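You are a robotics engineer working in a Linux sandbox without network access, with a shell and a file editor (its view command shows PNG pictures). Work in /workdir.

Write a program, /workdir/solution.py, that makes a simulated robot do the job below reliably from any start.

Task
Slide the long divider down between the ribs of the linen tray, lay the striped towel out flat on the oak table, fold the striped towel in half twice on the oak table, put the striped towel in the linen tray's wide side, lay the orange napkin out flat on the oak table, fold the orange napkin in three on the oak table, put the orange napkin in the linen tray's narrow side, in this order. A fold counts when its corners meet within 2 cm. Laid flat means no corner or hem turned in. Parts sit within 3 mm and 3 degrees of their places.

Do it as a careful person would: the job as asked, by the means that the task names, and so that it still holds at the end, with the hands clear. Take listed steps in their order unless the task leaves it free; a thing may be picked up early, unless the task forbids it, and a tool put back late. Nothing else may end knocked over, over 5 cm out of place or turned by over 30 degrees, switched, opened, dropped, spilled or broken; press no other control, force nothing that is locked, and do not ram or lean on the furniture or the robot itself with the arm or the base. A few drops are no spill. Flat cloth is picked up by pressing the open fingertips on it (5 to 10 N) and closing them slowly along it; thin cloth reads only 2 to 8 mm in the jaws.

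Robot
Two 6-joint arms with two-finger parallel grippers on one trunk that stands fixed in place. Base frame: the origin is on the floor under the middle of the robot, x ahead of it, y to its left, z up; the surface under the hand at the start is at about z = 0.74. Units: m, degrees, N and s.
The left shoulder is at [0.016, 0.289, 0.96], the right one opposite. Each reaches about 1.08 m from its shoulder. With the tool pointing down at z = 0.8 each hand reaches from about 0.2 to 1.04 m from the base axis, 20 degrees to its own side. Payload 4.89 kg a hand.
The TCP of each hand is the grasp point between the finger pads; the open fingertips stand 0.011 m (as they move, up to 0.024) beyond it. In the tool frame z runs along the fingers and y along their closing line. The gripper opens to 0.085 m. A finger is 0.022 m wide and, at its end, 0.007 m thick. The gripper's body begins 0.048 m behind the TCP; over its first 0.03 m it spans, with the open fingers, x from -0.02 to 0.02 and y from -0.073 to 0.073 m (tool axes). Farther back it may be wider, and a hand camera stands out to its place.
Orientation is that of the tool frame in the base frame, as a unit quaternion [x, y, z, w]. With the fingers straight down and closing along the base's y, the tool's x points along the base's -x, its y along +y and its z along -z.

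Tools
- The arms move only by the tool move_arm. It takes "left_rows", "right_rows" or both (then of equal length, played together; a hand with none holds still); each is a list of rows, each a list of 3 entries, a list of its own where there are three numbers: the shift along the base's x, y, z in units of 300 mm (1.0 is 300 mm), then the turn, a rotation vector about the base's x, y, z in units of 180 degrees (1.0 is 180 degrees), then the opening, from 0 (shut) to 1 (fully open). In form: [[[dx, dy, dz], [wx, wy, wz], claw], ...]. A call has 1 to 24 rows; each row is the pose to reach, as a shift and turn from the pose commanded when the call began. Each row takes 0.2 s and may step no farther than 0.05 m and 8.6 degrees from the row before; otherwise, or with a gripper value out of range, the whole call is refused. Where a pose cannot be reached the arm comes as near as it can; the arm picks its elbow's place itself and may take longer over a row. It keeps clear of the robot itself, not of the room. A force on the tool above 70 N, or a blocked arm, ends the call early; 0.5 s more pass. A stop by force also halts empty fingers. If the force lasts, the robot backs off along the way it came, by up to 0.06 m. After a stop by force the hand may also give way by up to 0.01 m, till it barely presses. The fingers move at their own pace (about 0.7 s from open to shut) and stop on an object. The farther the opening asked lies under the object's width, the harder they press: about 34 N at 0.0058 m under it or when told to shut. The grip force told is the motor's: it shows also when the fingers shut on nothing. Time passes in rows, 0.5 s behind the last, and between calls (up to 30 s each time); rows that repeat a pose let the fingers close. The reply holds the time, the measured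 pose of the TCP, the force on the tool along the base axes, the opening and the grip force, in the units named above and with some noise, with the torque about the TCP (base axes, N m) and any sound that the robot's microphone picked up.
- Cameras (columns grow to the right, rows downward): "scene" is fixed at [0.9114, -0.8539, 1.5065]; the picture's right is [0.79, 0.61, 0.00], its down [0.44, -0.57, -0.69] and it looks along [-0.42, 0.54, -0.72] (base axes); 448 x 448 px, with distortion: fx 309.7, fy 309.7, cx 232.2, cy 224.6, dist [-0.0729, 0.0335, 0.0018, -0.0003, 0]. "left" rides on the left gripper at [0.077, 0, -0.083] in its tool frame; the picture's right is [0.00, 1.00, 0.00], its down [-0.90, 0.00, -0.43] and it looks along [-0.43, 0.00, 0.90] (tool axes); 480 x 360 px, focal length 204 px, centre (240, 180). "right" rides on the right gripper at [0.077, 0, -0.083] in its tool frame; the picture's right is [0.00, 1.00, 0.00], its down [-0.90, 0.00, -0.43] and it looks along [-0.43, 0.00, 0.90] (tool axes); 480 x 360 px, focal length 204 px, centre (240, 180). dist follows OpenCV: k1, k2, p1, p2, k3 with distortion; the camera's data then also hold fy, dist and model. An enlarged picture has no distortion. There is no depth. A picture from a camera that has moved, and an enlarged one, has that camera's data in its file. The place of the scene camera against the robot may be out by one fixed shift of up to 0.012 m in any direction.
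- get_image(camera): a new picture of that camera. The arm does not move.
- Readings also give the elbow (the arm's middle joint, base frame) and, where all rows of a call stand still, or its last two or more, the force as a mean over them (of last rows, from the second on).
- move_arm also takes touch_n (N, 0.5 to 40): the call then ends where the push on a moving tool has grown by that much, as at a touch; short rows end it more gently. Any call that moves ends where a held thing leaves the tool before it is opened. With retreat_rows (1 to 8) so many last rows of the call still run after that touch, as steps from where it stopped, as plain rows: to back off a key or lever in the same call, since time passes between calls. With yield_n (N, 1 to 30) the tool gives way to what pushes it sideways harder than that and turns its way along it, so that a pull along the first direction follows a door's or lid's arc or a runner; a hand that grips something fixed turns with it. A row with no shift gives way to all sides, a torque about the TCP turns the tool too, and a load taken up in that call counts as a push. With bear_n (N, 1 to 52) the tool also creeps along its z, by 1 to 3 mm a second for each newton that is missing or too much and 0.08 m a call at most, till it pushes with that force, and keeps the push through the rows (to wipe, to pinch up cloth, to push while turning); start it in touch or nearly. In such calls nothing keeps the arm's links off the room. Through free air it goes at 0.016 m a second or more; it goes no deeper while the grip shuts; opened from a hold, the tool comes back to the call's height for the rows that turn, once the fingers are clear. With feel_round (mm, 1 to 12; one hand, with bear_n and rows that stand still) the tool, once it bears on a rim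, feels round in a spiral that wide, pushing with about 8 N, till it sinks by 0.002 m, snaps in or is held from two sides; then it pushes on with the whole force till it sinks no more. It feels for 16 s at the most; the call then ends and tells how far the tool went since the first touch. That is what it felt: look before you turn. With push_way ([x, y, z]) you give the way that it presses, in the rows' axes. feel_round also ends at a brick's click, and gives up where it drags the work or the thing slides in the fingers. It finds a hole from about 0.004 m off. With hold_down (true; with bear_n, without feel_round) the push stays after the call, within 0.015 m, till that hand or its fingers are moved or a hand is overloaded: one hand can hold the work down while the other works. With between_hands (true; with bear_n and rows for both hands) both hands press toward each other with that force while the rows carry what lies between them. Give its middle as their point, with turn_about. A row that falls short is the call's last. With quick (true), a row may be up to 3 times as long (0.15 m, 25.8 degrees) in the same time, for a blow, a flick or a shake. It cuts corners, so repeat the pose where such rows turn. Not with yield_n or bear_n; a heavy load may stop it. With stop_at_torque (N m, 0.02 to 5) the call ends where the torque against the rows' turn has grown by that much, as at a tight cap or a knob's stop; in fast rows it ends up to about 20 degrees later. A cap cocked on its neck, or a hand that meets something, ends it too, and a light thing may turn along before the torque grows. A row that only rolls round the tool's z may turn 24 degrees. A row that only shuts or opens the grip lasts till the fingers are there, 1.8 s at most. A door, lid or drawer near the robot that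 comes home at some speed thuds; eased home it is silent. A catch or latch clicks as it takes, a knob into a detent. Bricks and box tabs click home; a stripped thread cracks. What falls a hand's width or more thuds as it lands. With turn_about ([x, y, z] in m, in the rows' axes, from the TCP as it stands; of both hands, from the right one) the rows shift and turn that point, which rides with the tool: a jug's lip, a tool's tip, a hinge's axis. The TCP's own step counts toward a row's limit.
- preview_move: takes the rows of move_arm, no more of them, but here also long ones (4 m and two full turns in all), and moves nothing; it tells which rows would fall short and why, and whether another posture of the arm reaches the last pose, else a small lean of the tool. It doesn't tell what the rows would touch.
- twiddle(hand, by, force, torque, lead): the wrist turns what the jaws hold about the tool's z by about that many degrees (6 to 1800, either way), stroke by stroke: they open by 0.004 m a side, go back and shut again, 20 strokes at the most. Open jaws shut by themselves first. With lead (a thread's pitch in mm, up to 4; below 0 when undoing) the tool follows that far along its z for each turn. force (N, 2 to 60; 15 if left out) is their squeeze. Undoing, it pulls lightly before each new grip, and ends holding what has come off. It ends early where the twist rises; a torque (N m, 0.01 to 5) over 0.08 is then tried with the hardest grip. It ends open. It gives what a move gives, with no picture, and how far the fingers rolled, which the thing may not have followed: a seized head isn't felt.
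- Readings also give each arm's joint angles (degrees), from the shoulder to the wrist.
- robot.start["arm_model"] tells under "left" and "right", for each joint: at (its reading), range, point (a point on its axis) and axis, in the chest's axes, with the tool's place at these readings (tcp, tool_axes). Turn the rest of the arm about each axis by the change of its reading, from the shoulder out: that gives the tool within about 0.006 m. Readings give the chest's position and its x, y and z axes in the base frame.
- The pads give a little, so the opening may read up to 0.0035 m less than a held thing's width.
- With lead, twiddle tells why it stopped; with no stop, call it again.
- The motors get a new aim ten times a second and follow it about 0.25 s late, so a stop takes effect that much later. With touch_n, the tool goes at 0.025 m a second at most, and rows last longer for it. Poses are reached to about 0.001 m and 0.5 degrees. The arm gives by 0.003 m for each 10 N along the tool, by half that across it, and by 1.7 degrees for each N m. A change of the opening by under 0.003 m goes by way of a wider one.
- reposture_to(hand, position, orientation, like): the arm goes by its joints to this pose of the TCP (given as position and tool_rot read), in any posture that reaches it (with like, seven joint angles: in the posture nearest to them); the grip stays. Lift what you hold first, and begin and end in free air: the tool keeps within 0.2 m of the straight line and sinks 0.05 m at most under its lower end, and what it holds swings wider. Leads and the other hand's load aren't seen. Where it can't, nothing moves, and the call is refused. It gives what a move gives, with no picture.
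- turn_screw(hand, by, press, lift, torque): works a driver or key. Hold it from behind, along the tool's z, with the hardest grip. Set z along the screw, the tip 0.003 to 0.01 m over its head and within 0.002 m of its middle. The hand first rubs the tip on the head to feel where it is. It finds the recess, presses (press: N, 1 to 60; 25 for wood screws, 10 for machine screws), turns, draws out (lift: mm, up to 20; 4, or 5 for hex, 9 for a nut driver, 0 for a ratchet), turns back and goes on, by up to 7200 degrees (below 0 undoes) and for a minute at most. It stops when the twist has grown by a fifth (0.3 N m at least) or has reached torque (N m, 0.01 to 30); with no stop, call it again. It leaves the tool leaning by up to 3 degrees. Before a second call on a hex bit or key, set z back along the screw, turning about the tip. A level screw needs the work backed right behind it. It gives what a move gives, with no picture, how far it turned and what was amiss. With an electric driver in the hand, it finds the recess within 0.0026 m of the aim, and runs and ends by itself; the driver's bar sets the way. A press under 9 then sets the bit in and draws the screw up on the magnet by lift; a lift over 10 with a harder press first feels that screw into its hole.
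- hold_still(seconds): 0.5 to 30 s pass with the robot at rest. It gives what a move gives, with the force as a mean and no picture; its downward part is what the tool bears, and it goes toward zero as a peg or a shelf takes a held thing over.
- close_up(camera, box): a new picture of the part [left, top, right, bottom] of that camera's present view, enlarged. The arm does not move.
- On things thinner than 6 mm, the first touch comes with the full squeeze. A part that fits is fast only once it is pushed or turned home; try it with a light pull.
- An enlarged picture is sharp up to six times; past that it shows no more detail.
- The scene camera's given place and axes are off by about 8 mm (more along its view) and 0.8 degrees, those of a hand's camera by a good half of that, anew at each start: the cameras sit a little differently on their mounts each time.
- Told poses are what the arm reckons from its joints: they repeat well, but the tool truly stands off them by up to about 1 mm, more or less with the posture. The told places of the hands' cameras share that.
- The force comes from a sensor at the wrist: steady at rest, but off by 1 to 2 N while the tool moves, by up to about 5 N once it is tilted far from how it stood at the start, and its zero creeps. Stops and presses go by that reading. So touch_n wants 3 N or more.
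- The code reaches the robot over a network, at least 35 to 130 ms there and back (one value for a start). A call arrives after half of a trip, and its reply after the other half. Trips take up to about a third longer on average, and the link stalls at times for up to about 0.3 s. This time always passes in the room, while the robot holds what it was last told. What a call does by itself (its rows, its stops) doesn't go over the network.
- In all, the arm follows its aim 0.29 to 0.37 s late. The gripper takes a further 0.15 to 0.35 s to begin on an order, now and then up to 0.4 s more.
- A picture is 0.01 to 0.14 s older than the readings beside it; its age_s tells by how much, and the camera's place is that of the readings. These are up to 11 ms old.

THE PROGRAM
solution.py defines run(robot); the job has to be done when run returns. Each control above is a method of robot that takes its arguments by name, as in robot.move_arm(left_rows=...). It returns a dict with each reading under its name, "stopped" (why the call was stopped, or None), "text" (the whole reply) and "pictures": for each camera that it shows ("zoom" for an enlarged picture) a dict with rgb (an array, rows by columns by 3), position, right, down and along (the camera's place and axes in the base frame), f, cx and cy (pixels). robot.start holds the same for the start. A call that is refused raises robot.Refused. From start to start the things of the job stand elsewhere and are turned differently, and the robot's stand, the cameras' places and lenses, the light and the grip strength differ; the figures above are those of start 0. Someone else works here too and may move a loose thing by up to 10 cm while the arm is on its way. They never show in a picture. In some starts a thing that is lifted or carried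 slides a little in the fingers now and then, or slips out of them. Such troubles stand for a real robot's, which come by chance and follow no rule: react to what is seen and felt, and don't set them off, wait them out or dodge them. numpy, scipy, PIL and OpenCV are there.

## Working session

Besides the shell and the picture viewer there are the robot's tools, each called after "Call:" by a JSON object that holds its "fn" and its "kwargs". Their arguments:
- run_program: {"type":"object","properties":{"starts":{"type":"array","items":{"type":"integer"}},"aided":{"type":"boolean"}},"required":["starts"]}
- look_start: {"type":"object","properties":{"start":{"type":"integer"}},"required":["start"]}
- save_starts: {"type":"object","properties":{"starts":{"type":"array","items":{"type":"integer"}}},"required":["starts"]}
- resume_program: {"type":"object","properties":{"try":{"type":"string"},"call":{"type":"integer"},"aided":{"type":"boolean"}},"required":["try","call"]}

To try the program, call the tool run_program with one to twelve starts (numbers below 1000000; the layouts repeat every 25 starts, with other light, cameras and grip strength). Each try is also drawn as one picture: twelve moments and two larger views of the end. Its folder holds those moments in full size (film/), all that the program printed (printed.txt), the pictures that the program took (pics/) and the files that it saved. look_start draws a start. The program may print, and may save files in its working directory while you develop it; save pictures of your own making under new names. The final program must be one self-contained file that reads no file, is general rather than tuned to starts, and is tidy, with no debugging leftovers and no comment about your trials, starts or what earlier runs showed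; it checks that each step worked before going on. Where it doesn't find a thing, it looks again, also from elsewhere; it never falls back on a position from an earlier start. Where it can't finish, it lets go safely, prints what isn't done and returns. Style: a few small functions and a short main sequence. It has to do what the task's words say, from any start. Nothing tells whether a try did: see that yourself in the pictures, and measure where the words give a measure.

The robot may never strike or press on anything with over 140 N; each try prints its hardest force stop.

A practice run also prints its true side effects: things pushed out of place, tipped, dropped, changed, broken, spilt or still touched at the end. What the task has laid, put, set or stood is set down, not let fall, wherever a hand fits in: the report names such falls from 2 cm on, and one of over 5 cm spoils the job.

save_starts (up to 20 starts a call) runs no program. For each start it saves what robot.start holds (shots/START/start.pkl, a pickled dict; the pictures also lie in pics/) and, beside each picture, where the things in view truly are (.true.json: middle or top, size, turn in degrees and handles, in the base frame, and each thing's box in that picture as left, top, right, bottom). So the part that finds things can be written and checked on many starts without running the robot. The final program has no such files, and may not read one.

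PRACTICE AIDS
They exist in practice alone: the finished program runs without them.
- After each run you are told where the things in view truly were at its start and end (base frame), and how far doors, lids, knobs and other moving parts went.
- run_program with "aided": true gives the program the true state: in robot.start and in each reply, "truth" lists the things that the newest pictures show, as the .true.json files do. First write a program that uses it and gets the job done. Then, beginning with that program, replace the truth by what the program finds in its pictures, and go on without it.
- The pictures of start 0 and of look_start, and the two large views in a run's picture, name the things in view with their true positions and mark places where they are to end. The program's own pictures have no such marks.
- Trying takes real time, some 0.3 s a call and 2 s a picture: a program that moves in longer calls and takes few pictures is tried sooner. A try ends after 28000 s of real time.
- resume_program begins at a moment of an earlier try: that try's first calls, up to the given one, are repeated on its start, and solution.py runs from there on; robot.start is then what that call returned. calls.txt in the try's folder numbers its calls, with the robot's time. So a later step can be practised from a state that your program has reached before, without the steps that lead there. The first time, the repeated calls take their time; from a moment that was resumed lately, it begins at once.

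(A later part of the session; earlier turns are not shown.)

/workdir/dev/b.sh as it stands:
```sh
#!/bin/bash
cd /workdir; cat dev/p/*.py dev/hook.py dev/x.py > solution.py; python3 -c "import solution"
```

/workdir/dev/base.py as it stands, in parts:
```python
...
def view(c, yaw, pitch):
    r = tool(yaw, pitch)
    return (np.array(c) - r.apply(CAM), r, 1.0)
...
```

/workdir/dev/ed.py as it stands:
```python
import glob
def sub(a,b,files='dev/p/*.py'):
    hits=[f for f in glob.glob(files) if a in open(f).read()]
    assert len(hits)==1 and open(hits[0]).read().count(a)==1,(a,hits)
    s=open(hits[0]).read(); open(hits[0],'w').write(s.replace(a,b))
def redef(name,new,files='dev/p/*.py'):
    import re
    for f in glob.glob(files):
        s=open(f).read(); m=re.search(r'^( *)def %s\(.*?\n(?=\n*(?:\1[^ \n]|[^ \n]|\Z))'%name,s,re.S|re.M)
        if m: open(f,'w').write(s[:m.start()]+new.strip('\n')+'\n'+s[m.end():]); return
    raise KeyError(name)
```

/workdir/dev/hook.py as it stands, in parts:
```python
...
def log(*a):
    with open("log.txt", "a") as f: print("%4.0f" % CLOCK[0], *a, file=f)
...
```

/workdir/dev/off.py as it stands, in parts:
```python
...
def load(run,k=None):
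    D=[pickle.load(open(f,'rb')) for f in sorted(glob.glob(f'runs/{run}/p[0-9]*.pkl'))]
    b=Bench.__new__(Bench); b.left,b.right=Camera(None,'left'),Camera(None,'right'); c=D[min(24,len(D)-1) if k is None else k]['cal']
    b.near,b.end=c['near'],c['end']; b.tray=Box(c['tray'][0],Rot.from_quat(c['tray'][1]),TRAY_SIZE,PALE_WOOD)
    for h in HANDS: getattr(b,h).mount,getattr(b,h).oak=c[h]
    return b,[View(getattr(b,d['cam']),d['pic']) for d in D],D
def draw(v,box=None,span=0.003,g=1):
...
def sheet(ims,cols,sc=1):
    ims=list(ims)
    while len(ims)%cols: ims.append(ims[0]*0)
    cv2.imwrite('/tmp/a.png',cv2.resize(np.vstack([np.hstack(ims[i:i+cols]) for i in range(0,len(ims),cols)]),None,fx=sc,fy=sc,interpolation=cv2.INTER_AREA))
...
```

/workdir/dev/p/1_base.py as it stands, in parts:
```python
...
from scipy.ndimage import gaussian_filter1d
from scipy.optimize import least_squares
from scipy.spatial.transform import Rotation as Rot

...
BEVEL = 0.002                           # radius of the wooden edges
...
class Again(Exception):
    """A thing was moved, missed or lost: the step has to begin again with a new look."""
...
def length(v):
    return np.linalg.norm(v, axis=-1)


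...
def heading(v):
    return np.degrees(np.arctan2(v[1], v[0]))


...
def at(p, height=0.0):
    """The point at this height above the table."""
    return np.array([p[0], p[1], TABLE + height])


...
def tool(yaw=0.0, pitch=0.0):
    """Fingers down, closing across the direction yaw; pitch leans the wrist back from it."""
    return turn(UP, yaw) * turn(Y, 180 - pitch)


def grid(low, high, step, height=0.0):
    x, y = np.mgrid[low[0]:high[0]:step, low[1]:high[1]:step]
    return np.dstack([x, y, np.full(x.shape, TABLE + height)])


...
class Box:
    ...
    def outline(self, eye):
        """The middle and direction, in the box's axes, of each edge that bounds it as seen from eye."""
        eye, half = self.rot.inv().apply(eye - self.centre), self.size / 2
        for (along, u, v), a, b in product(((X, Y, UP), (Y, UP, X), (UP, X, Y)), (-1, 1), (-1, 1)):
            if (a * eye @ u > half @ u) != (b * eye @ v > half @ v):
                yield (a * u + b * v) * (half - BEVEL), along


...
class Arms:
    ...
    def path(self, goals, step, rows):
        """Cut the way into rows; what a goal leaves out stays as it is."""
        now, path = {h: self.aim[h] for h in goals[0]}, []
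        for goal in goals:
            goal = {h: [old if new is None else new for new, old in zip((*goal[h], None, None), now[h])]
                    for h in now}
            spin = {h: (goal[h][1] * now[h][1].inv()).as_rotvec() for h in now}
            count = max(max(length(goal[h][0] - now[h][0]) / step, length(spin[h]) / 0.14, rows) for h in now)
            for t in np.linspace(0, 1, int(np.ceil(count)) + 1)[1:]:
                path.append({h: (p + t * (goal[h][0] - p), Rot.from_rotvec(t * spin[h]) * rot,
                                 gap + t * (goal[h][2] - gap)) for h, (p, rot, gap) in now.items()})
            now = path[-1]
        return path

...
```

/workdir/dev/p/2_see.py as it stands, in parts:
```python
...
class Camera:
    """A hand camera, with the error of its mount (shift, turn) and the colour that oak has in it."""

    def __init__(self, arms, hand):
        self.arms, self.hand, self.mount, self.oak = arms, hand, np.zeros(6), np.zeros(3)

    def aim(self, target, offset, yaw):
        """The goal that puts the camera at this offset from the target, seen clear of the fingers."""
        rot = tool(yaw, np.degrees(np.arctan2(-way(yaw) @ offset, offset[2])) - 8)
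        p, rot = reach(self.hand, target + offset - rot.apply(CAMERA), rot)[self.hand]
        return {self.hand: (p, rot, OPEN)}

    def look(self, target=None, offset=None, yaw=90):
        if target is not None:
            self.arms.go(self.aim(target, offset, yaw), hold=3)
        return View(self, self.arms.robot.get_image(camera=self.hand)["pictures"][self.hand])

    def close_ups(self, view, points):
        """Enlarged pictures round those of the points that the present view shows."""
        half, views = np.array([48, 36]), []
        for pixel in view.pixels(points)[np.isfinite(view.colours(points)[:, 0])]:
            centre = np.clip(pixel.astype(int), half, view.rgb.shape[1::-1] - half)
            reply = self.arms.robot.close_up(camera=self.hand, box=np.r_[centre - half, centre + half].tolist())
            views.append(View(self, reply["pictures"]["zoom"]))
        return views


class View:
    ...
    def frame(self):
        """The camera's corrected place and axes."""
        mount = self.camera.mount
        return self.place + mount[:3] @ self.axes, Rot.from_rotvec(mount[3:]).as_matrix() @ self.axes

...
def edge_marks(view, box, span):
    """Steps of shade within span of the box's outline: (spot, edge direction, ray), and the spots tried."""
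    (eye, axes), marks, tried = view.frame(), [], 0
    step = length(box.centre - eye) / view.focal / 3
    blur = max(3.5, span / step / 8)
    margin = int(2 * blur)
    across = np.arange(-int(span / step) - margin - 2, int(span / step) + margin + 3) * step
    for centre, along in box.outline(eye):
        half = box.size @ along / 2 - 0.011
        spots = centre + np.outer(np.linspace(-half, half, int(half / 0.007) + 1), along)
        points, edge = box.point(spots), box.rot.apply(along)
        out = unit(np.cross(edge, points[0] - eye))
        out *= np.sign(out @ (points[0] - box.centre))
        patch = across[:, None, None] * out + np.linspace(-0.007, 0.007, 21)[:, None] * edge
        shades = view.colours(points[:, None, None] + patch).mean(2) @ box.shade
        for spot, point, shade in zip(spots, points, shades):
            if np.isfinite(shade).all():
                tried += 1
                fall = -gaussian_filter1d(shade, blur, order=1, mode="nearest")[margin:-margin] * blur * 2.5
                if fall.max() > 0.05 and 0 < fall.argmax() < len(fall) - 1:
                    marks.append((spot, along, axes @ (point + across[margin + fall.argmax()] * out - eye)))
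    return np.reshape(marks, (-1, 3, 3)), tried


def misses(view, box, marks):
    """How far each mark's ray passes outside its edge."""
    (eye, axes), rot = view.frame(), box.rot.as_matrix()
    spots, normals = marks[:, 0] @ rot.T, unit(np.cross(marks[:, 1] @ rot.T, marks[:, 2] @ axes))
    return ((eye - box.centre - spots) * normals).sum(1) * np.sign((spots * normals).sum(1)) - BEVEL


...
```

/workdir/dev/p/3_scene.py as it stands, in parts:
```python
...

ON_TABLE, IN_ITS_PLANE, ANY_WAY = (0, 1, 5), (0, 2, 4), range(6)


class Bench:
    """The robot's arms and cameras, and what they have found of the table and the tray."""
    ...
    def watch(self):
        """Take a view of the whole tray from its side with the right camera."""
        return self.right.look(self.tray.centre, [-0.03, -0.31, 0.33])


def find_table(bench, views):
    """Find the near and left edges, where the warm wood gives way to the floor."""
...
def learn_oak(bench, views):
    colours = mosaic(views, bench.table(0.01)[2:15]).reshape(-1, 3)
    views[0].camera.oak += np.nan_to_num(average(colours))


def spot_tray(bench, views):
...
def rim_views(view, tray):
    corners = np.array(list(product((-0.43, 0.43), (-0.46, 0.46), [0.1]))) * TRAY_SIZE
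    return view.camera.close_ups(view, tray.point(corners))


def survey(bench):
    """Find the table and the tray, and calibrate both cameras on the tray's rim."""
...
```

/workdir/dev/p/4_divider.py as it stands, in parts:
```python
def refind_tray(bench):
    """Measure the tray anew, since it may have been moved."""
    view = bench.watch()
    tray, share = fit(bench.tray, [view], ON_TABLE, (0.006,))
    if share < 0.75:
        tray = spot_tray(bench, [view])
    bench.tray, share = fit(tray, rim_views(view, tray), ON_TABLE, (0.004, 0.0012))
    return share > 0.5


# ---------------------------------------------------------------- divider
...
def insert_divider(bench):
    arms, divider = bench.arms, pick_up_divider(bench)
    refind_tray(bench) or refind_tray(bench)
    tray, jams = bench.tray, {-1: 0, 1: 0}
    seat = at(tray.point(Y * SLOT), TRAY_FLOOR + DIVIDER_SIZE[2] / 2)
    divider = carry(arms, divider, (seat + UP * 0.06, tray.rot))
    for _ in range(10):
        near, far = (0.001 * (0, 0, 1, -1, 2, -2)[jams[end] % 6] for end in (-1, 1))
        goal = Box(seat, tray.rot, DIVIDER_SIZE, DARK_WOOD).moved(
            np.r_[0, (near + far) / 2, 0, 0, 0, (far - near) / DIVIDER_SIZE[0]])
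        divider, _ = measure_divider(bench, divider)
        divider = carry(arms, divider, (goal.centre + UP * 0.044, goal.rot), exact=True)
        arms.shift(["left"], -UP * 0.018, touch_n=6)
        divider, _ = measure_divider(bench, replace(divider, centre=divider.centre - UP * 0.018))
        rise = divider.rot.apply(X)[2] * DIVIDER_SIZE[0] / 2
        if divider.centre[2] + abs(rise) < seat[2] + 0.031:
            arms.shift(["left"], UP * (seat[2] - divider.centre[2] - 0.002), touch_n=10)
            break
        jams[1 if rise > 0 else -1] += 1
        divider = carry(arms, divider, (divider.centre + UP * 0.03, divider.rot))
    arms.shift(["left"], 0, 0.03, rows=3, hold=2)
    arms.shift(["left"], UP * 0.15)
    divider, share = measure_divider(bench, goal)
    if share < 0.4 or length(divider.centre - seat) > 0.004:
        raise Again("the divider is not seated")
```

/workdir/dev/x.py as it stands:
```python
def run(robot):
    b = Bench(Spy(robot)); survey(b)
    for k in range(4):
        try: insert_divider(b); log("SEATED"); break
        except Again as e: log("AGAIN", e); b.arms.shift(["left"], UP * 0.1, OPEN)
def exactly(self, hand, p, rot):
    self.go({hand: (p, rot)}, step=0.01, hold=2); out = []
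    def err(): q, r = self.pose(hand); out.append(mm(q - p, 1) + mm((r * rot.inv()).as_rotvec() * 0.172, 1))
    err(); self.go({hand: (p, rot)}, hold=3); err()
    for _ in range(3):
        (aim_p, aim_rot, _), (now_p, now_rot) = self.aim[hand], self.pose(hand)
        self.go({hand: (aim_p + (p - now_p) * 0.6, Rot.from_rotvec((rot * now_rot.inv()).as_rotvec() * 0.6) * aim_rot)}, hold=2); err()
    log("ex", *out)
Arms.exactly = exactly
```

Call:
{"fn": "run_program", "kwargs": {"starts": [0,4,9,22], "aided": true}}

```text
start 0: the program crashed; ended at 36 s after 38 calls; force stops 0; side effects: none; picture: runs/046_start0/film.png
truly, at the start (base frame, m): linen tray middle [0.591, 0.185, 0.762], turned -92.0 degrees; long divider middle [0.626, 0.418, 0.777], turned 0.0 degrees; striped towel middle [0.74, -0.418, 0.745], its own corners [[0.664, -0.275, 0.741], [0.654, -0.558, 0.741], [0.855, -0.56, 0.741], [0.835, -0.274, 0.741]], 48% lying open; oak table top [0.58, 0.02, 0.74], turned -90.0 degrees; linen tray's wide side top [0.593, 0.256, 0.745], turned -92.0 degrees; orange napkin middle [0.71, -0.145, 0.748], its own corners [[0.571, -0.144, 0.742], [0.812, -0.228, 0.741], [0.861, -0.111, 0.741], [0.604, -0.048, 0.741]], 45% lying open; linen tray's narrow side top [0.589, 0.084, 0.745], turned -92.0 degrees; divider stand middle [0.626, 0.418, 0.755], turned 0.0 degrees
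truly, at the end (base frame, m): linen tray middle [0.591, 0.185, 0.762], turned -92.0 degrees; long divider middle [0.626, 0.418, 0.777], turned 0.0 degrees; striped towel middle [0.74, -0.418, 0.745], its own corners [[0.664, -0.275, 0.741], [0.654, -0.558, 0.741], [0.855, -0.56, 0.741], [0.835, -0.274, 0.741]], 48% lying open; oak table top [0.58, 0.02, 0.74], turned -90.0 degrees; linen tray's wide side top [0.593, 0.256, 0.745], turned -92.0 degrees; orange napkin middle [0.71, -0.145, 0.748], its own corners [[0.571, -0.144, 0.742], [0.812, -0.228, 0.741], [0.861, -0.111, 0.741], [0.604, -0.048, 0.741]], 45% lying open; linen tray's narrow side top [0.589, 0.084, 0.745], turned -92.0 degrees; divider stand middle [0.626, 0.418, 0.755], turned 0.0 degrees
Traceback (most recent call last):
  File "solution.py", line 573, in run
    b = Bench(Spy(robot)); survey(b)
                           ~~~~~~^^^
  File "solution.py", line 560, in g
    try: r = f(*a, **k)
             ~^^^^^^^^^
  File "solution.py", line 406, in survey
    raise Again("the tray is not seen clearly")
<run_path>.Again: the tray is not seen clearly

start 4: the program crashed; ended at 36 s after 38 calls; force stops 0; side effects: none; picture: runs/046_start4/film.png
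truly, at the start (base frame, m): linen tray middle [0.746, 0.24, 0.762], turned -91.0 degrees; long divider middle [0.795, 0.512, 0.777], turned 10.0 degrees; striped towel middle [0.93, -0.379, 0.745], its own corners [[0.862, -0.232, 0.741], [0.837, -0.514, 0.741], [1.039, -0.526, 0.741], [1.032, -0.241, 0.741]], 48% lying open; oak table top [0.73, 0.07, 0.74], turned -90.0 degrees; linen tray's wide side top [0.747, 0.311, 0.745], turned -91.0 degrees; orange napkin middle [0.899, -0.093, 0.744], its own corners [[0.763, -0.097, 0.741], [1.018, -0.153, 0.741], [1.043, -0.027, 0.741], [0.78, -0.009, 0.741]], 52% lying open; linen tray's narrow side top [0.745, 0.139, 0.745], turned -91.0 degrees
truly, at the end (base frame, m): linen tray middle [0.746, 0.24, 0.762], turned -91.0 degrees; long divider middle [0.795, 0.512, 0.777], turned 10.0 degrees; striped towel middle [0.93, -0.379, 0.745], its own corners [[0.862, -0.232, 0.741], [0.837, -0.514, 0.741], [1.039, -0.526, 0.741], [1.032, -0.241, 0.741]], 48% lying open; oak table top [0.73, 0.07, 0.74], turned -90.0 degrees; linen tray's wide side top [0.747, 0.311, 0.745], turned -91.0 degrees; orange napkin middle [0.899, -0.093, 0.744], its own corners [[0.763, -0.097, 0.741], [1.018, -0.153, 0.741], [1.043, -0.027, 0.741], [0.78, -0.009, 0.741]], 52% lying open; linen tray's narrow side top [0.745, 0.139, 0.745], turned -91.0 degrees; divider stand middle [0.795, 0.512, 0.755], turned 10.0 degrees
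Traceback (most recent call last):
  File "solution.py", line 573, in run
    b = Bench(Spy(robot)); survey(b)
                           ~~~~~~^^^
  File "solution.py", line 560, in g
    try: r = f(*a, **k)
             ~^^^^^^^^^
  File "solution.py", line 406, in survey
    raise Again("the tray is not seen clearly")
<run_path>.Again: the tray is not seen clearly

start 9: the program crashed; ended at 37 s after 38 calls; force stops 0; side effects: none; picture: runs/046_start9/film.png
truly, at the start (base frame, m): linen tray middle [0.712, 0.38, 0.762], turned -92.0 degrees; long divider middle [0.732, 0.618, 0.777], turned 0.0 degrees; striped towel middle [0.886, -0.227, 0.745], its own corners [[0.815, -0.082, 0.741], [0.799, -0.368, 0.741], [1.001, -0.37, 0.741], [0.983, -0.084, 0.741]], 49% lying open; oak table top [0.68, 0.22, 0.74], turned -90.0 degrees; linen tray's wide side top [0.715, 0.451, 0.745], turned -92.0 degrees; orange napkin middle [0.83, 0.066, 0.747], its own corners [[0.714, -0.011, 0.742], [0.962, 0.057, 0.741], [0.935, 0.179, 0.741], [0.689, 0.085, 0.741]], 46% lying open; linen tray's narrow side top [0.708, 0.279, 0.745], turned -92.0 degrees
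truly, at the end (base frame, m): linen tray middle [0.712, 0.38, 0.762], turned -92.0 degrees; long divider middle [0.732, 0.618, 0.777], turned 0.0 degrees; striped towel middle [0.886, -0.227, 0.745], its own corners [[0.815, -0.082, 0.741], [0.799, -0.368, 0.741], [1.001, -0.37, 0.741], [0.983, -0.084, 0.741]], 49% lying open; oak table top [0.68, 0.22, 0.74], turned -90.0 degrees; linen tray's wide side top [0.715, 0.451, 0.745], turned -92.0 degrees; orange napkin middle [0.83, 0.066, 0.747], its own corners [[0.714, -0.011, 0.742], [0.962, 0.057, 0.741], [0.935, 0.179, 0.741], [0.689, 0.085, 0.741]], 46% lying open; linen tray's narrow side top [0.708, 0.279, 0.745], turned -92.0 degrees; divider stand middle [0.732, 0.618, 0.755], turned 0.0 degrees
Traceback (most recent call last):
  File "solution.py", line 573, in run
    b = Bench(Spy(robot)); survey(b)
                           ~~~~~~^^^
  File "solution.py", line 560, in g
    try: r = f(*a, **k)
             ~^^^^^^^^^
  File "solution.py", line 406, in survey
    raise Again("the tray is not seen clearly")
<run_path>.Again: the tray is not seen clearly

start 22: the program crashed; ended at 36 s after 38 calls; force stops 0; side effects: none; picture: runs/046_start22/film.png
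truly, at the start (base frame, m): linen tray middle [0.605, 0.287, 0.762], turned -89.0 degrees; long divider middle [0.656, 0.569, 0.777], turned -16.0 degrees; striped towel middle [0.717, -0.331, 0.745], its own corners [[0.639, -0.19, 0.741], [0.636, -0.474, 0.741], [0.839, -0.468, 0.741], [0.805, -0.183, 0.741]], 48% lying open; oak table top [0.58, 0.12, 0.74], turned -90.0 degrees; linen tray's wide side top [0.605, 0.358, 0.745], turned -89.0 degrees; orange napkin middle [0.76, -0.059, 0.744], its own corners [[0.623, -0.048, 0.741], [0.87, -0.133, 0.741], [0.91, -0.01, 0.741], [0.652, 0.039, 0.741]], 52% lying open; linen tray's narrow side top [0.607, 0.187, 0.745], turned -89.0 degrees; folded yellow t-shirt middle [0.665, -0.655, 0.771], turned -89.0 degrees; folded yellow t-shirt middle [0.675, -0.651, 0.75], turned -91.0 degrees
truly, at the end (base frame, m): linen tray middle [0.605, 0.287, 0.762], turned -89.0 degrees; long divider middle [0.656, 0.569, 0.777], turned -16.0 degrees; striped towel middle [0.717, -0.331, 0.745], its own corners [[0.639, -0.19, 0.741], [0.636, -0.474, 0.741], [0.839, -0.468, 0.741], [0.805, -0.183, 0.741]], 48% lying open; oak table top [0.58, 0.12, 0.74], turned -90.0 degrees; linen tray's wide side top [0.605, 0.358, 0.745], turned -89.0 degrees; orange napkin middle [0.76, -0.059, 0.744], its own corners [[0.623, -0.048, 0.741], [0.87, -0.133, 0.741], [0.91, -0.01, 0.741], [0.652, 0.039, 0.741]], 52% lying open; linen tray's narrow side top [0.607, 0.187, 0.745], turned -89.0 degrees; divider stand middle [0.656, 0.569, 0.755], turned -16.0 degrees
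Traceback (most recent call last):
  File "solution.py", line 573, in run
    b = Bench(Spy(robot)); survey(b)
                           ~~~~~~^^^
  File "solution.py", line 560, in g
    try: r = f(*a, **k)
             ~^^^^^^^^^
  File "solution.py", line 406, in survey
    raise Again("the tray is not seen clearly")
<run_path>.Again: the tray is not seen clearly
```

```bash
cd /workdir; for s in 0 4; do echo == $s; cat runs/046_start$s/log.txt | grep -v "fit . [0-9]* [13] " | cut -c1-190 | head -32; done
```

```text
== 0
  25 fit T 18 12 1 [590.7,186.0] -1.56 0.00 [-0.0,-0.0,0.0,-0.0,-0.0,0.0]
  35 fit T 27 4 1 [592.4,183.3] -1.56 0.14 [1.0,-4.3,-0.2,-2.2,-0.5,-0.9]
  35 RAISE survey Again('the tray is not seen clearly')
== 4
  24 fit T 18 12 1 [749.3,237.6] -0.79 0.01 [0.0,-0.0,0.0,-0.0,-0.0,-0.0]
  35 fit T 27 4 1 [751.3,235.3] -0.79 0.03 [-3.2,1.7,3.3,-0.2,0.7,-0.6]
  35 RAISE survey Again('the tray is not seen clearly')
```

```bash
cd /workdir && python3 - <<'E'
exec(open('dev/ed.py').read())
sub('from scipy.optimize import least_squares\n','')
redef('fit','''
def solve(errors, values, doubt):
    """Least squares that ignores outliers more and more; doubt is how large each value may well be."""
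    for scale in np.geomspace(8, 1, 8):
        now = errors(values)
        slopes = np.array([errors(values + nudge) - now for nudge in 1e-6 * np.eye(len(values))]) / 1e-6
        weighted = slopes / (1 + (now / scale) ** 2) ** 2
        values = values - np.linalg.solve(weighted @ slopes.T + np.diag(doubt ** -2),
                                          weighted @ now + values / doubt ** 2)
    return values


def fit(box, views, free, spans, cameras=()):
    """Fit the free shifts and turns of a box, and the mounts of the cameras given, to its outline.

    Returns the box and the share of the outline that bears it out."""
    free = np.eye(6)[list(free)]
    for span in spans if views else ():
        marks, tried = zip(*(edge_marks(view, box, span) for view in views))
        noise = [span / 12 + 0.4 * length(box.centre - view.place) / view.focal for view in views]

        def errors(values):
            for camera, mount in zip(cameras, values[len(free):].reshape(-1, 6)):
                camera.mount = mount
            moved = box.moved(values[:len(free)] @ free)
            return np.concatenate([misses(v, moved, m) / n for v, m, n in zip(views, marks, noise)])

        start = np.concatenate([np.zeros(len(free)), *(camera.mount for camera in cameras)])
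        values = solve(errors, start, np.where(np.arange(len(start)) < len(free), 0.2, 0.01))
        share = np.sum(abs(errors(values)) < 2) / max(sum(tried), 12)
        box = box.moved(values[:len(free)] @ free)
    return box, share if views else 0.0
''')
E
cat >> dev/off.py <<'E'
class Replay:
    def __init__(s,run,k=0): s.D=[pickle.load(open(f,'rb')) for f in sorted(glob.glob(f'runs/{run}/p[0-9]*.pkl'))]; s.k=k; s.robot=s; s.T={x['name']:x for d in s.D[:3] for x in d['truth'] or []}
    def go(s,*a,**k): pass
    shift=go
    def get_image(s,camera,**k): s.k+=1; p=s.D[s.k-1]['pic']; return dict(pictures={camera:p,'zoom':p})
    close_up=get_image
def replay(run):
    b=Bench.__new__(Bench); b.arms=Replay(run); b.left,b.right=Camera(b.arms,'left'),Camera(b.arms,'right'); return b
E
cat > /tmp/t.py <<'E'
exec(open('dev/off.py').read())
_f=fit
def fit(*a): r=_f(*a); print('%.2f'%r[1],(r[0].centre-c)[:2]*1e3,'%.2f'%heading(r[0].rot.apply(X)),*(m.mount*1e3 for m in (a[4] if len(a)>4 else [])),end=' | '); return r
for s in (0,4,9,22):
    b=replay(f'046_start{s}'); c=b.arms.T['linen tray']['centre']; t=time.time(); survey(b); print(round(time.time()-t,1))
E
python3 /tmp/t.py
```

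```text
0.87 [ 0.3 -5.8] -1.62 | 0.97 [-0.7  0.2] -1.83 [-0.3 -1.9 -2.8 -6.6  1.4 -2.9] | 0.00 [-0.4  0.9] -1.56 [0. 0. 0. 0. 0. 0.] | 0.00 [ 1.4 -1.7] -1.56 | 0.96 [ 1.4 -1.7] -1.56 [  0.9  -1.3  -7.  -15.9   5.1  -0.8] | 0.17 [ 1.4 -1.7] -1.56 [ -1.4  -2.5 -12.3  -3.7   0.9  -6.6] | Traceback (most recent call last):
  File "/tmp/t.py", line 5, in <module>
    b=replay(f'046_start{s}'); c=b.arms.T['linen tray']['centre']; t=time.time(); survey(b); print(round(time.time()-t,1))
                                                                                  ~~~~~~^^^
  File "<string>", line 415, in survey
Again: the tray is not seen clearly
```

```bash
cd /workdir && python3 - <<'E'
exec(open('dev/ed.py').read())
sub('across = np.arange(','across = BEVEL + np.arange(')
E
python3 /tmp/t.py; bash dev/b.sh
```

```text
0.87 [ 0.3 -5.8] -1.60 | 0.98 [-0.7  0.1] -1.82 [ 0.1 -2.2 -2.8 -6.2  2.1 -2.2] | 0.99 [-0.4  0.9] -1.55 [-0.9 -3.1 -4.9 -2.5 -0.5  0.5] | 0.88 [-1.1  1. ] -1.55 | 0.96 [-1.1  1. ] -1.55 [  2.8   0.3  -4.7 -16.3   4.4  -0.8] | 0.71 [-1.1  1. ] -1.55 [ -5.7  -2.   -7.8  -6.4 -10.1 -13.3] | 1.0
0.89 [ -7.  -10.8] -0.53 | 0.98 [ 0.  -2.3] -0.79 [  2.8  -3.8  -4.6 -10.5  -5.4  -6.8] | 0.98 [ 0.3 -2.3] -0.77 [ 3.8 -5.4 -7.7 -4.8 -3.3 -6.9] | 0.89 [ 0.4 -2.2] -0.77 | 0.91 [ 0.4 -2.2] -0.77 [-1.5 -3.6  4.4 -3.2  9.4  1.3] | 0.89 [ 0.4 -2.2] -0.77 [-1.2 -5.   2.5  3.9  9.7  1.9] | 1.0
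0.98 [-5.7  3.8] -2.25 | 0.97 [-1.6  2.7] -2.18 [ 1.1  2.2  1.3 -2.2 -4.6  1.2] | 0.97 [-0.9  1.6] -2.11 [ 1.4  3.3 -0.1 -0.4 -4.4  2.4] | 0.62 [-1.4  1.9] -2.11 | 0.66 [-1.4  1.9] -2.11 [ -5.   -1.9   6.6 -20.8  -5.3   2.3] | 0.65 [-1.4  1.9] -2.11 [-13.4  -3.6   0.3 -14.4 -15.8 -19.5] | 1.0
0.56 [-6.8 -1.3] 1.14 | 1.00 [0.9 1.6] 0.80 [ 3.1 -0.8  7.9 -7.9 -6.4  0.2] | 0.97 [1.5 1.1] 0.82 [ 3.4 -0.4  7.3 -4.9 -6.   0.8] | 0.88 [1.7 1.3] 0.82 | 0.93 [1.7 1.3] 0.82 [ -1.   -2.4  13.5 -21.    2.9   7.1] | 0.89 [1.7 1.3] 0.82 [  1.3  -4.5  11.4 -10.9   6.2   9. ] | 1.0
```

```bash
cd /workdir && cat > /tmp/t.py <<'E'
exec(open('dev/off.py').read())
ims=[]
for s in (0,9):
    b=replay(f'046_start{s}'); survey(b); V=[View(getattr(b,d['cam']),d['pic']) for d in b.arms.D]
    for w,zs in ((3,range(4,8)),(22,range(23,27))):
        o=[]
        for z in zs:
            W,Z=V[w],V[z]; px=np.dstack(np.meshgrid(np.arange(480),np.arange(360))); m=((px-Z.centre)/Z.focal*W.focal+W.centre).astype(np.float32)
            a=cv2.remap(W.rgb[...,1],m,None,cv2.INTER_CUBIC); c=cv2.GaussianBlur(Z.rgb[...,1],(0,0),4)
            M=cv2.findTransformECC(c,a,np.eye(2,3,dtype=np.float32),cv2.MOTION_TRANSLATION)[1]; o.append('%s>(%.2f,%.2f)'%(m[180,240].astype(int),*M[:,2]/5))
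        print(s,*o)
    ims+=[draw(V[k],b.tray,.006,.7)[100:300] for k in (24,26)]+[draw(V[5],b.tray,.006,.7)[30:230]]
sheet(ims,3,.9)
E
python3 /tmp/t.py
```

```text
0 [234 180]>(0.04,0.07) [238  35]>(0.10,0.17) [360 184]>(0.10,0.05) [407  35]>(0.13,-0.10)
0 [325  40]>(0.07,0.18) [281 163]>(-0.06,0.21) [113  35]>(-0.32,-0.16) [171 161]>(-0.05,0.03)
9 [233 180]>(0.05,0.07) [240  35]>(0.01,-0.08) [359 185]>(0.10,0.10) [408  35]>(0.12,-0.07)
9 [328  39]>(0.09,0.19) [280 166]>(0.05,0.28) [108  35]>(-0.34,0.08) [168 163]>(-0.03,0.08)
```

View /tmp/a.png

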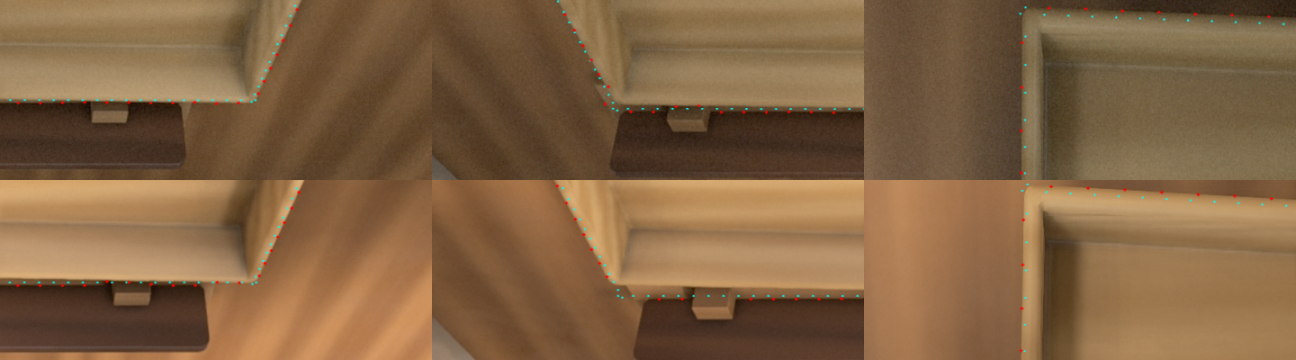

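```bash
cd /workdir && python3 - <<'E'
exec(open('dev/ed.py').read())
redef('survey','''
def calibrate(camera, tray, free, poses):
    """Find the error of a camera's mount from the way the tray's rim looks in several poses."""
    whole, close = [], []
    for offset, yaw in poses:
        whole.append(camera.look(tray.centre, offset, yaw))
        close += rim_views(whole[-1], tray)
    tray, _ = fit(tray, whole, free, (0.018, 0.005), [camera])
    tray, share = fit(tray, close, free, (0.003, 0.0012), [camera])
    if share < 0.6:
        camera.mount = np.zeros(6)
        raise Again("the tray is not seen clearly")
    return tray, whole


def survey(bench):
    """Find the table and the tray, and calibrate both cameras."""
    bench.arms.go({"right": (at([0.5, -0.45], 0.35), tool())})
    wide = [bench.left.look(at([0.55, y]), [0, 0, 0.52], -90) for y in (0.15, 0.42, 0.7)]
    find_table(bench, wide)
    learn_oak(bench, wide)
    poses = ([-0.15, 0.05, 0.46], -90), ([0, 0.05, 0.44], -90), ([-0.07, -0.05, 0.44], 90)
    bench.tray, _ = calibrate(bench.left, spot_tray(bench, wide), ON_TABLE, poses)
    find_table(bench, wide)
    bench.arms.shift(["left"], Y * 0.25)
    _, views = calibrate(bench.right, bench.tray, (), (([-0.12, -0.1, 0.44], -90), (BESIDE_TRAY, 90)))
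    learn_oak(bench, views)
''')
sub('self.tray.centre, [-0.03, -0.31, 0.33])','self.tray.centre, BESIDE_TRAY, 90)')
sub('(0, 2, 4), range(6)\n','(0, 2, 4), range(6)   # the ways a box may move in a fit\nBESIDE_TRAY = (-0.03, -0.31, 0.33)\n')
sub('''            spin = {h: (goal[h][1] * now[h][1].inv()).as_rotvec() for h in now}
''','''            spin = {h: twist(goal[h][1]) - twist(now[h][1]) for h in now}
''')
sub('Rot.from_rotvec(t * spin[h]) * rot,','Rot.from_rotvec(twist(rot) + t * spin[h]) * tool(),')
sub('''def grid(''','''def twist(rot):
    """The turn away from the wrist's middle position; going along it never winds the wrist up."""
    return (rot * tool().inv()).as_rotvec()


def grid(''')
sub('''    bench.tray, share = fit(tray, rim_views(view, tray), ON_TABLE, (0.004, 0.0012))
    return share > 0.5''','''    bench.tray, share = fit(tray, rim_views(view, tray), ON_TABLE, (0.004, 0.0012))
    return share > 0.5''')
redef('refind_tray','''
def refind_tray(bench):
    """See whether the tray is where it was, and measure it anew if not."""
    view = bench.watch()
    if fit(bench.tray, rim_views(view, bench.tray), (), (0.002,))[1] < 0.6:
        view = bench.right.look(bench.tray.centre, [-0.1, -0.25, 0.48], 90)
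        tray = spot_tray(bench, [view])
        bench.tray, _ = fit(tray, rim_views(view, tray), ON_TABLE, (0.008, 0.003, 0.0012))
        bench.watch()
''')
sub('refind_tray(bench) or refind_tray(bench)','refind_tray(bench)')
sub('for scale in np.geomspace(8, 1, 8):','for scale in np.geomspace(8, 1, 8 if len(values) else 0):')
E
bash dev/b.sh
```

```text
(no output)
```

Call:
{"fn": "run_program", "kwargs": {"starts": [0,4], "aided": true}}

```text
start 0: the program crashed; ended at 38 s after 40 calls; force stops 0; side effects: none; picture: runs/047_start0/film.png
truly, at the start (base frame, m): linen tray middle [0.591, 0.185, 0.762], turned -92.0 degrees; long divider middle [0.626, 0.418, 0.777], turned 0.0 degrees; striped towel middle [0.74, -0.418, 0.745], its own corners [[0.664, -0.275, 0.741], [0.654, -0.558, 0.741], [0.855, -0.56, 0.741], [0.835, -0.274, 0.741]], 48% lying open; oak table top [0.58, 0.02, 0.74], turned -90.0 degrees; linen tray's wide side top [0.593, 0.256, 0.745], turned -92.0 degrees; orange napkin middle [0.71, -0.145, 0.748], its own corners [[0.571, -0.144, 0.742], [0.812, -0.228, 0.741], [0.861, -0.111, 0.741], [0.604, -0.048, 0.741]], 45% lying open; linen tray's narrow side top [0.589, 0.084, 0.745], turned -92.0 degrees; divider stand middle [0.626, 0.418, 0.755], turned 0.0 degrees
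truly, at the end (base frame, m): linen tray middle [0.591, 0.185, 0.762], turned -92.0 degrees; long divider middle [0.626, 0.418, 0.777], turned 0.0 degrees; striped towel middle [0.74, -0.418, 0.745], its own corners [[0.664, -0.275, 0.741], [0.654, -0.558, 0.741], [0.855, -0.56, 0.741], [0.835, -0.274, 0.741]], 48% lying open; oak table top [0.58, 0.02, 0.74], turned -90.0 degrees; linen tray's wide side top [0.593, 0.256, 0.745], turned -92.0 degrees; orange napkin middle [0.71, -0.145, 0.748], its own corners [[0.571, -0.144, 0.742], [0.812, -0.228, 0.741], [0.861, -0.111, 0.741], [0.604, -0.048, 0.741]], 45% lying open; linen tray's narrow side top [0.589, 0.084, 0.745], turned -92.0 degrees; divider stand middle [0.626, 0.418, 0.755], turned 0.0 degrees
Traceback (most recent call last):
  File "solution.py", line 590, in run
    b = Bench(Spy(robot)); survey(b)
                           ~~~~~~^^^
  File "solution.py", line 577, in g
    try: r = f(*a, **k)
             ~^^^^^^^^^
  File "solution.py", line 422, in survey
    _, views = calibrate(bench.right, bench.tray, (), (([-0.12, -0.1, 0.44], -90), (BESIDE_TRAY, 90)))
               ~~~~~~~~~^^^^^^^^^^^^^^^^^^^^^^^^^^^^^^^^^^^^^^^^^^^^^^^^^^^^^^^^^^^^^^^^^^^^^^^^^^^^^^
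  File "solution.py", line 408, in calibrate
    raise Again("the tray is not seen clearly")
<run_path>.Again: the tray is not seen clearly

start 4: the program crashed; ended at 38 s after 40 calls; force stops 0; side effects: none; picture: runs/047_start4/film.png
truly, at the start (base frame, m): linen tray middle [0.746, 0.24, 0.762], turned -91.0 degrees; long divider middle [0.795, 0.512, 0.777], turned 10.0 degrees; striped towel middle [0.93, -0.379, 0.745], its own corners [[0.862, -0.232, 0.741], [0.837, -0.514, 0.741], [1.039, -0.526, 0.741], [1.032, -0.241, 0.741]], 48% lying open; oak table top [0.73, 0.07, 0.74], turned -90.0 degrees; linen tray's wide side top [0.747, 0.311, 0.745], turned -91.0 degrees; orange napkin middle [0.899, -0.093, 0.744], its own corners [[0.763, -0.097, 0.741], [1.018, -0.153, 0.741], [1.043, -0.027, 0.741], [0.78, -0.009, 0.741]], 52% lying open; linen tray's narrow side top [0.745, 0.139, 0.745], turned -91.0 degrees
truly, at the end (base frame, m): linen tray middle [0.746, 0.24, 0.762], turned -91.0 degrees; long divider middle [0.795, 0.512, 0.777], turned 10.0 degrees; striped towel middle [0.93, -0.379, 0.745], its own corners [[0.862, -0.232, 0.741], [0.837, -0.514, 0.741], [1.039, -0.526, 0.741], [1.032, -0.241, 0.741]], 48% lying open; oak table top [0.73, 0.07, 0.74], turned -90.0 degrees; linen tray's wide side top [0.747, 0.311, 0.745], turned -91.0 degrees; orange napkin middle [0.899, -0.093, 0.744], its own corners [[0.763, -0.097, 0.741], [1.018, -0.153, 0.741], [1.043, -0.027, 0.741], [0.78, -0.009, 0.741]], 52% lying open; linen tray's narrow side top [0.745, 0.139, 0.745], turned -91.0 degrees; divider stand middle [0.795, 0.512, 0.755], turned 10.0 degrees
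Traceback (most recent call last):
  File "solution.py", line 590, in run
    b = Bench(Spy(robot)); survey(b)
                           ~~~~~~^^^
  File "solution.py", line 577, in g
    try: r = f(*a, **k)
             ~^^^^^^^^^
  File "solution.py", line 422, in survey
    _, views = calibrate(bench.right, bench.tray, (), (([-0.12, -0.1, 0.44], -90), (BESIDE_TRAY, 90)))
               ~~~~~~~~~^^^^^^^^^^^^^^^^^^^^^^^^^^^^^^^^^^^^^^^^^^^^^^^^^^^^^^^^^^^^^^^^^^^^^^^^^^^^^^
  File "solution.py", line 408, in calibrate
    raise Again("the tray is not seen clearly")
<run_path>.Again: the tray is not seen clearly
```

```bash
cd /workdir; for s in 0 4; do echo == $s; cat runs/047_start$s/log.txt | grep -v "fit . [0-9]* [13] " | cut -c1-190 | head -36; done
```

```text
== 0
  24 fit T 18 12 1 [590.6,186.0] -1.55 0.99 [-0.6,-3.2,-4.9,-2.5,-0.3,0.9]
  37 fit T 28 2 5 [590.6,186.0] -1.55 0.94 [1.5,-3.0,-5.2,-8.0,0.7,-1.9]
  37 fit T 28 8 1 [590.6,186.0] -1.55 0.59 [0.6,-2.7,-6.9,-5.8,-0.9,-2.2]
  37 RAISE survey Again('the tray is not seen clearly')
== 4
  24 fit T 18 12 1 [746.4,237.9] -0.71 0.96 [4.4,-5.9,-7.7,-3.9,-2.5,-5.4]
  37 fit T 28 2 5 [746.4,237.9] -0.71 0.88 [-3.2,-1.1,8.3,-2.5,6.5,-1.5]
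  37 fit T 28 8 1 [746.4,237.9] -0.71 0.53 [-1.7,1.6,7.9,-8.3,10.9,0.1]
  37 RAISE survey Again('the tray is not seen clearly')
```

```bash
cd /workdir && python3 - <<'E'
exec(open('dev/ed.py').read())
sub('''    _, views = calibrate(bench.right, bench.tray, (), (([-0.12, -0.1, 0.44], -90), (BESIDE_TRAY, 90)))
''','''    seen, views = calibrate(bench.right, bench.tray, ON_TABLE, (([-0.12, -0.1, 0.44], -90), (BESIDE_TRAY, 90)))
    bench.right.offset += bench.tray.centre - seen.centre
''')
sub('''        self.arms, self.hand, self.mount, self.oak = arms, hand, np.zeros(6), np.zeros(3)
''','''        self.arms, self.hand = arms, hand
        self.mount = np.zeros(6)    # how far it is shifted and turned from its told place
        self.offset = np.zeros(3)   # how far its arm's reckoning is from the left arm's
        self.oak = np.zeros(3)      # the log colour that it gives the table
''')
sub('''    """A hand camera, with the error of its mount (shift, turn) and the colour that oak has in it."""

''','')
sub('return self.place + mount[:3] @ self.axes, Rot.from_rotvec(mount[3:]).as_matrix() @ self.axes','return place + mount[:3] @ self.axes, Rot.from_rotvec(mount[3:]).as_matrix() @ self.axes')
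sub('        mount = self.camera.mount\n','        mount, place = self.camera.mount, self.place + self.camera.offset\n')
E
cat >> dev/hook.py <<'E'
def guarded(f):
    def g(robot):
        try: f(robot)
        except Exception: log("EXC", traceback.format_exc()[-700:])
    return g
E
echo "run = guarded(run)" >> dev/x.py
cat > /tmp/t.py <<'E'
exec(open('dev/off.py').read())
_f=fit
def fit(*a): r=_f(*a); print('%.2f'%r[1],(r[0].centre-c)[:2]*1e3,'%.2f'%heading(r[0].rot.apply(X)),*(m.mount*1e3 for m in (a[4] if len(a)>4 else [])),end=' | '); return r
for s in (0,4):
    b=replay(f'047_start{s}'); c=b.arms.T['linen tray']['centre']; survey(b); b.arms.k=23; v=b.watch(); z=rim_views(v,b.tray); fit(b.tray,z,(),(0.002,)); fit(b.tray,z,ON_TABLE,(0.002,)); print()
E
python3 /tmp/t.py; bash dev/b.sh
```

```text
0.86 [ 0.1 -5.6] -1.68 | 0.95 [-0.8  0.4] -1.77 [ 0.1 -1.6 -2.2 -8.   1.9 -2.2] | 0.99 [-0.4  1. ] -1.55 [-0.6 -3.2 -4.9 -2.5 -0.3  0.9] | 0.96 [-1.1  2.1] -1.16 [  1.3  -1.6  -4.3 -10.7  -1.6   4.2] | 0.83 [-0.7  0.1] -1.50 [ 2.3 -5.4 -9.5  2.   2.6 -0.1] | 0.76 [-0.4  1. ] -1.55 | 0.77 [-0.4  1.1] -1.51 | 
0.87 [ -7.1 -11.1] -0.39 | 0.97 [ 0.1 -2.3] -0.84 [  4.1  -4.3  -4.4 -10.   -2.9  -6.1] | 0.96 [ 0.4 -2.1] -0.71 [ 4.4 -5.9 -7.7 -3.9 -2.5 -5.4] | 0.95 [0.5 0.5] -0.59 [-1.9 -4.1  6.5  1.1  7.7  3. ] | 0.94 [ 0.8 -0.2] -0.71 [-1.5 -4.2  4.3  4.   9.1  2.4] | 0.94 [ 0.4 -2.1] -0.71 | 0.94 [ 0.4 -2.1] -0.71 | 
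```

Call:
{"fn": "run_program", "kwargs": {"starts": [0,4,22], "aided": true}}

```text
start 0: the program ran to its end; ended at 193 s after 189 calls; force stops 0; side effects: none; picture: runs/048_start0/film.png
truly, at the start (base frame, m): linen tray middle [0.591, 0.185, 0.762], turned -92.0 degrees; long divider middle [0.626, 0.418, 0.777], turned 0.0 degrees; striped towel middle [0.74, -0.418, 0.745], its own corners [[0.664, -0.275, 0.741], [0.654, -0.558, 0.741], [0.855, -0.56, 0.741], [0.835, -0.274, 0.741]], 48% lying open; oak table top [0.58, 0.02, 0.74], turned -90.0 degrees; linen tray's wide side top [0.593, 0.256, 0.745], turned -92.0 degrees; orange napkin middle [0.71, -0.145, 0.748], its own corners [[0.571, -0.144, 0.742], [0.812, -0.228, 0.741], [0.861, -0.111, 0.741], [0.604, -0.048, 0.741]], 45% lying open; linen tray's narrow side top [0.589, 0.084, 0.745], turned -92.0 degrees; divider stand middle [0.626, 0.418, 0.755], turned 0.0 degrees
truly, at the end (base frame, m): linen tray middle [0.591, 0.185, 0.762], turned -92.0 degrees; long divider middle [0.591, 0.155, 0.77], turned -1.0 degrees; striped towel middle [0.74, -0.418, 0.745], its own corners [[0.664, -0.275, 0.741], [0.654, -0.558, 0.741], [0.855, -0.56, 0.741], [0.835, -0.274, 0.741]], 48% lying open; oak table top [0.58, 0.02, 0.74], turned -90.0 degrees; linen tray's wide side top [0.593, 0.256, 0.745], turned -92.0 degrees; orange napkin middle [0.71, -0.145, 0.748], its own corners [[0.571, -0.144, 0.742], [0.812, -0.228, 0.741], [0.861, -0.111, 0.741], [0.604, -0.048, 0.741]], 45% lying open; linen tray's narrow side top [0.589, 0.084, 0.745], turned -92.0 degrees; divider stand middle [0.626, 0.421, 0.755], turned 0.0 degrees

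start 4: the program ran to its end; ended at 300 s after 279 calls; force stops 0; side effects: none; picture: runs/048_start4/film.png
truly, at the start (base frame, m): linen tray middle [0.746, 0.24, 0.762], turned -91.0 degrees; long divider middle [0.795, 0.512, 0.777], turned 10.0 degrees; striped towel middle [0.93, -0.379, 0.745], its own corners [[0.862, -0.232, 0.741], [0.837, -0.514, 0.741], [1.039, -0.526, 0.741], [1.032, -0.241, 0.741]], 48% lying open; oak table top [0.73, 0.07, 0.74], turned -90.0 degrees; linen tray's wide side top [0.747, 0.311, 0.745], turned -91.0 degrees; orange napkin middle [0.899, -0.093, 0.744], its own corners [[0.763, -0.097, 0.741], [1.018, -0.153, 0.741], [1.043, -0.027, 0.741], [0.78, -0.009, 0.741]], 52% lying open; linen tray's narrow side top [0.745, 0.139, 0.745], turned -91.0 degrees
truly, at the end (base frame, m): linen tray middle [0.747, 0.24, 0.762], turned -91.0 degrees; long divider middle [0.73, 0.207, 0.791], turned -1.0 degrees; striped towel middle [0.93, -0.379, 0.745], its own corners [[0.862, -0.232, 0.741], [0.837, -0.514, 0.741], [1.039, -0.526, 0.741], [1.032, -0.241, 0.741]], 48% lying open; oak table top [0.73, 0.07, 0.74], turned -90.0 degrees; linen tray's wide side top [0.747, 0.311, 0.745], turned -91.0 degrees; orange napkin middle [0.899, -0.093, 0.744], its own corners [[0.763, -0.097, 0.741], [1.018, -0.153, 0.741], [1.043, -0.027, 0.741], [0.78, -0.009, 0.741]], 52% lying open; linen tray's narrow side top [0.745, 0.139, 0.745], turned -91.0 degrees; divider stand middle [0.795, 0.51, 0.755], turned 10.0 degrees

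start 22: the program ran to its end; ended at 121 s after 108 calls; force stops 0; side effects: none; picture: runs/048_start22/film.png
truly, at the start (base frame, m): linen tray middle [0.605, 0.287, 0.762], turned -89.0 degrees; long divider middle [0.656, 0.569, 0.777], turned -16.0 degrees; striped towel middle [0.717, -0.331, 0.745], its own corners [[0.639, -0.19, 0.741], [0.636, -0.474, 0.741], [0.839, -0.468, 0.741], [0.805, -0.183, 0.741]], 48% lying open; oak table top [0.58, 0.12, 0.74], turned -90.0 degrees; linen tray's wide side top [0.605, 0.358, 0.745], turned -89.0 degrees; orange napkin middle [0.76, -0.059, 0.744], its own corners [[0.623, -0.048, 0.741], [0.87, -0.133, 0.741], [0.91, -0.01, 0.741], [0.652, 0.039, 0.741]], 52% lying open; linen tray's narrow side top [0.607, 0.187, 0.745], turned -89.0 degrees; folded yellow t-shirt middle [0.665, -0.655, 0.771], turned -89.0 degrees; folded yellow t-shirt middle [0.675, -0.651, 0.75], turned -91.0 degrees
truly, at the end (base frame, m): linen tray middle [0.605, 0.287, 0.762], turned -89.0 degrees; long divider middle [0.607, 0.258, 0.77], turned 1.0 degrees; striped towel middle [0.717, -0.331, 0.745], its own corners [[0.639, -0.19, 0.741], [0.636, -0.474, 0.741], [0.839, -0.468, 0.741], [0.805, -0.183, 0.741]], 48% lying open; oak table top [0.58, 0.12, 0.74], turned -90.0 degrees; linen tray's wide side top [0.605, 0.358, 0.745], turned -89.0 degrees; orange napkin middle [0.76, -0.059, 0.744], its own corners [[0.623, -0.048, 0.741], [0.87, -0.133, 0.741], [0.91, -0.01, 0.741], [0.652, 0.039, 0.741]], 52% lying open; linen tray's narrow side top [0.607, 0.187, 0.745], turned -89.0 degrees; divider stand middle [0.661, 0.586, 0.755], turned -16.0 degrees
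```

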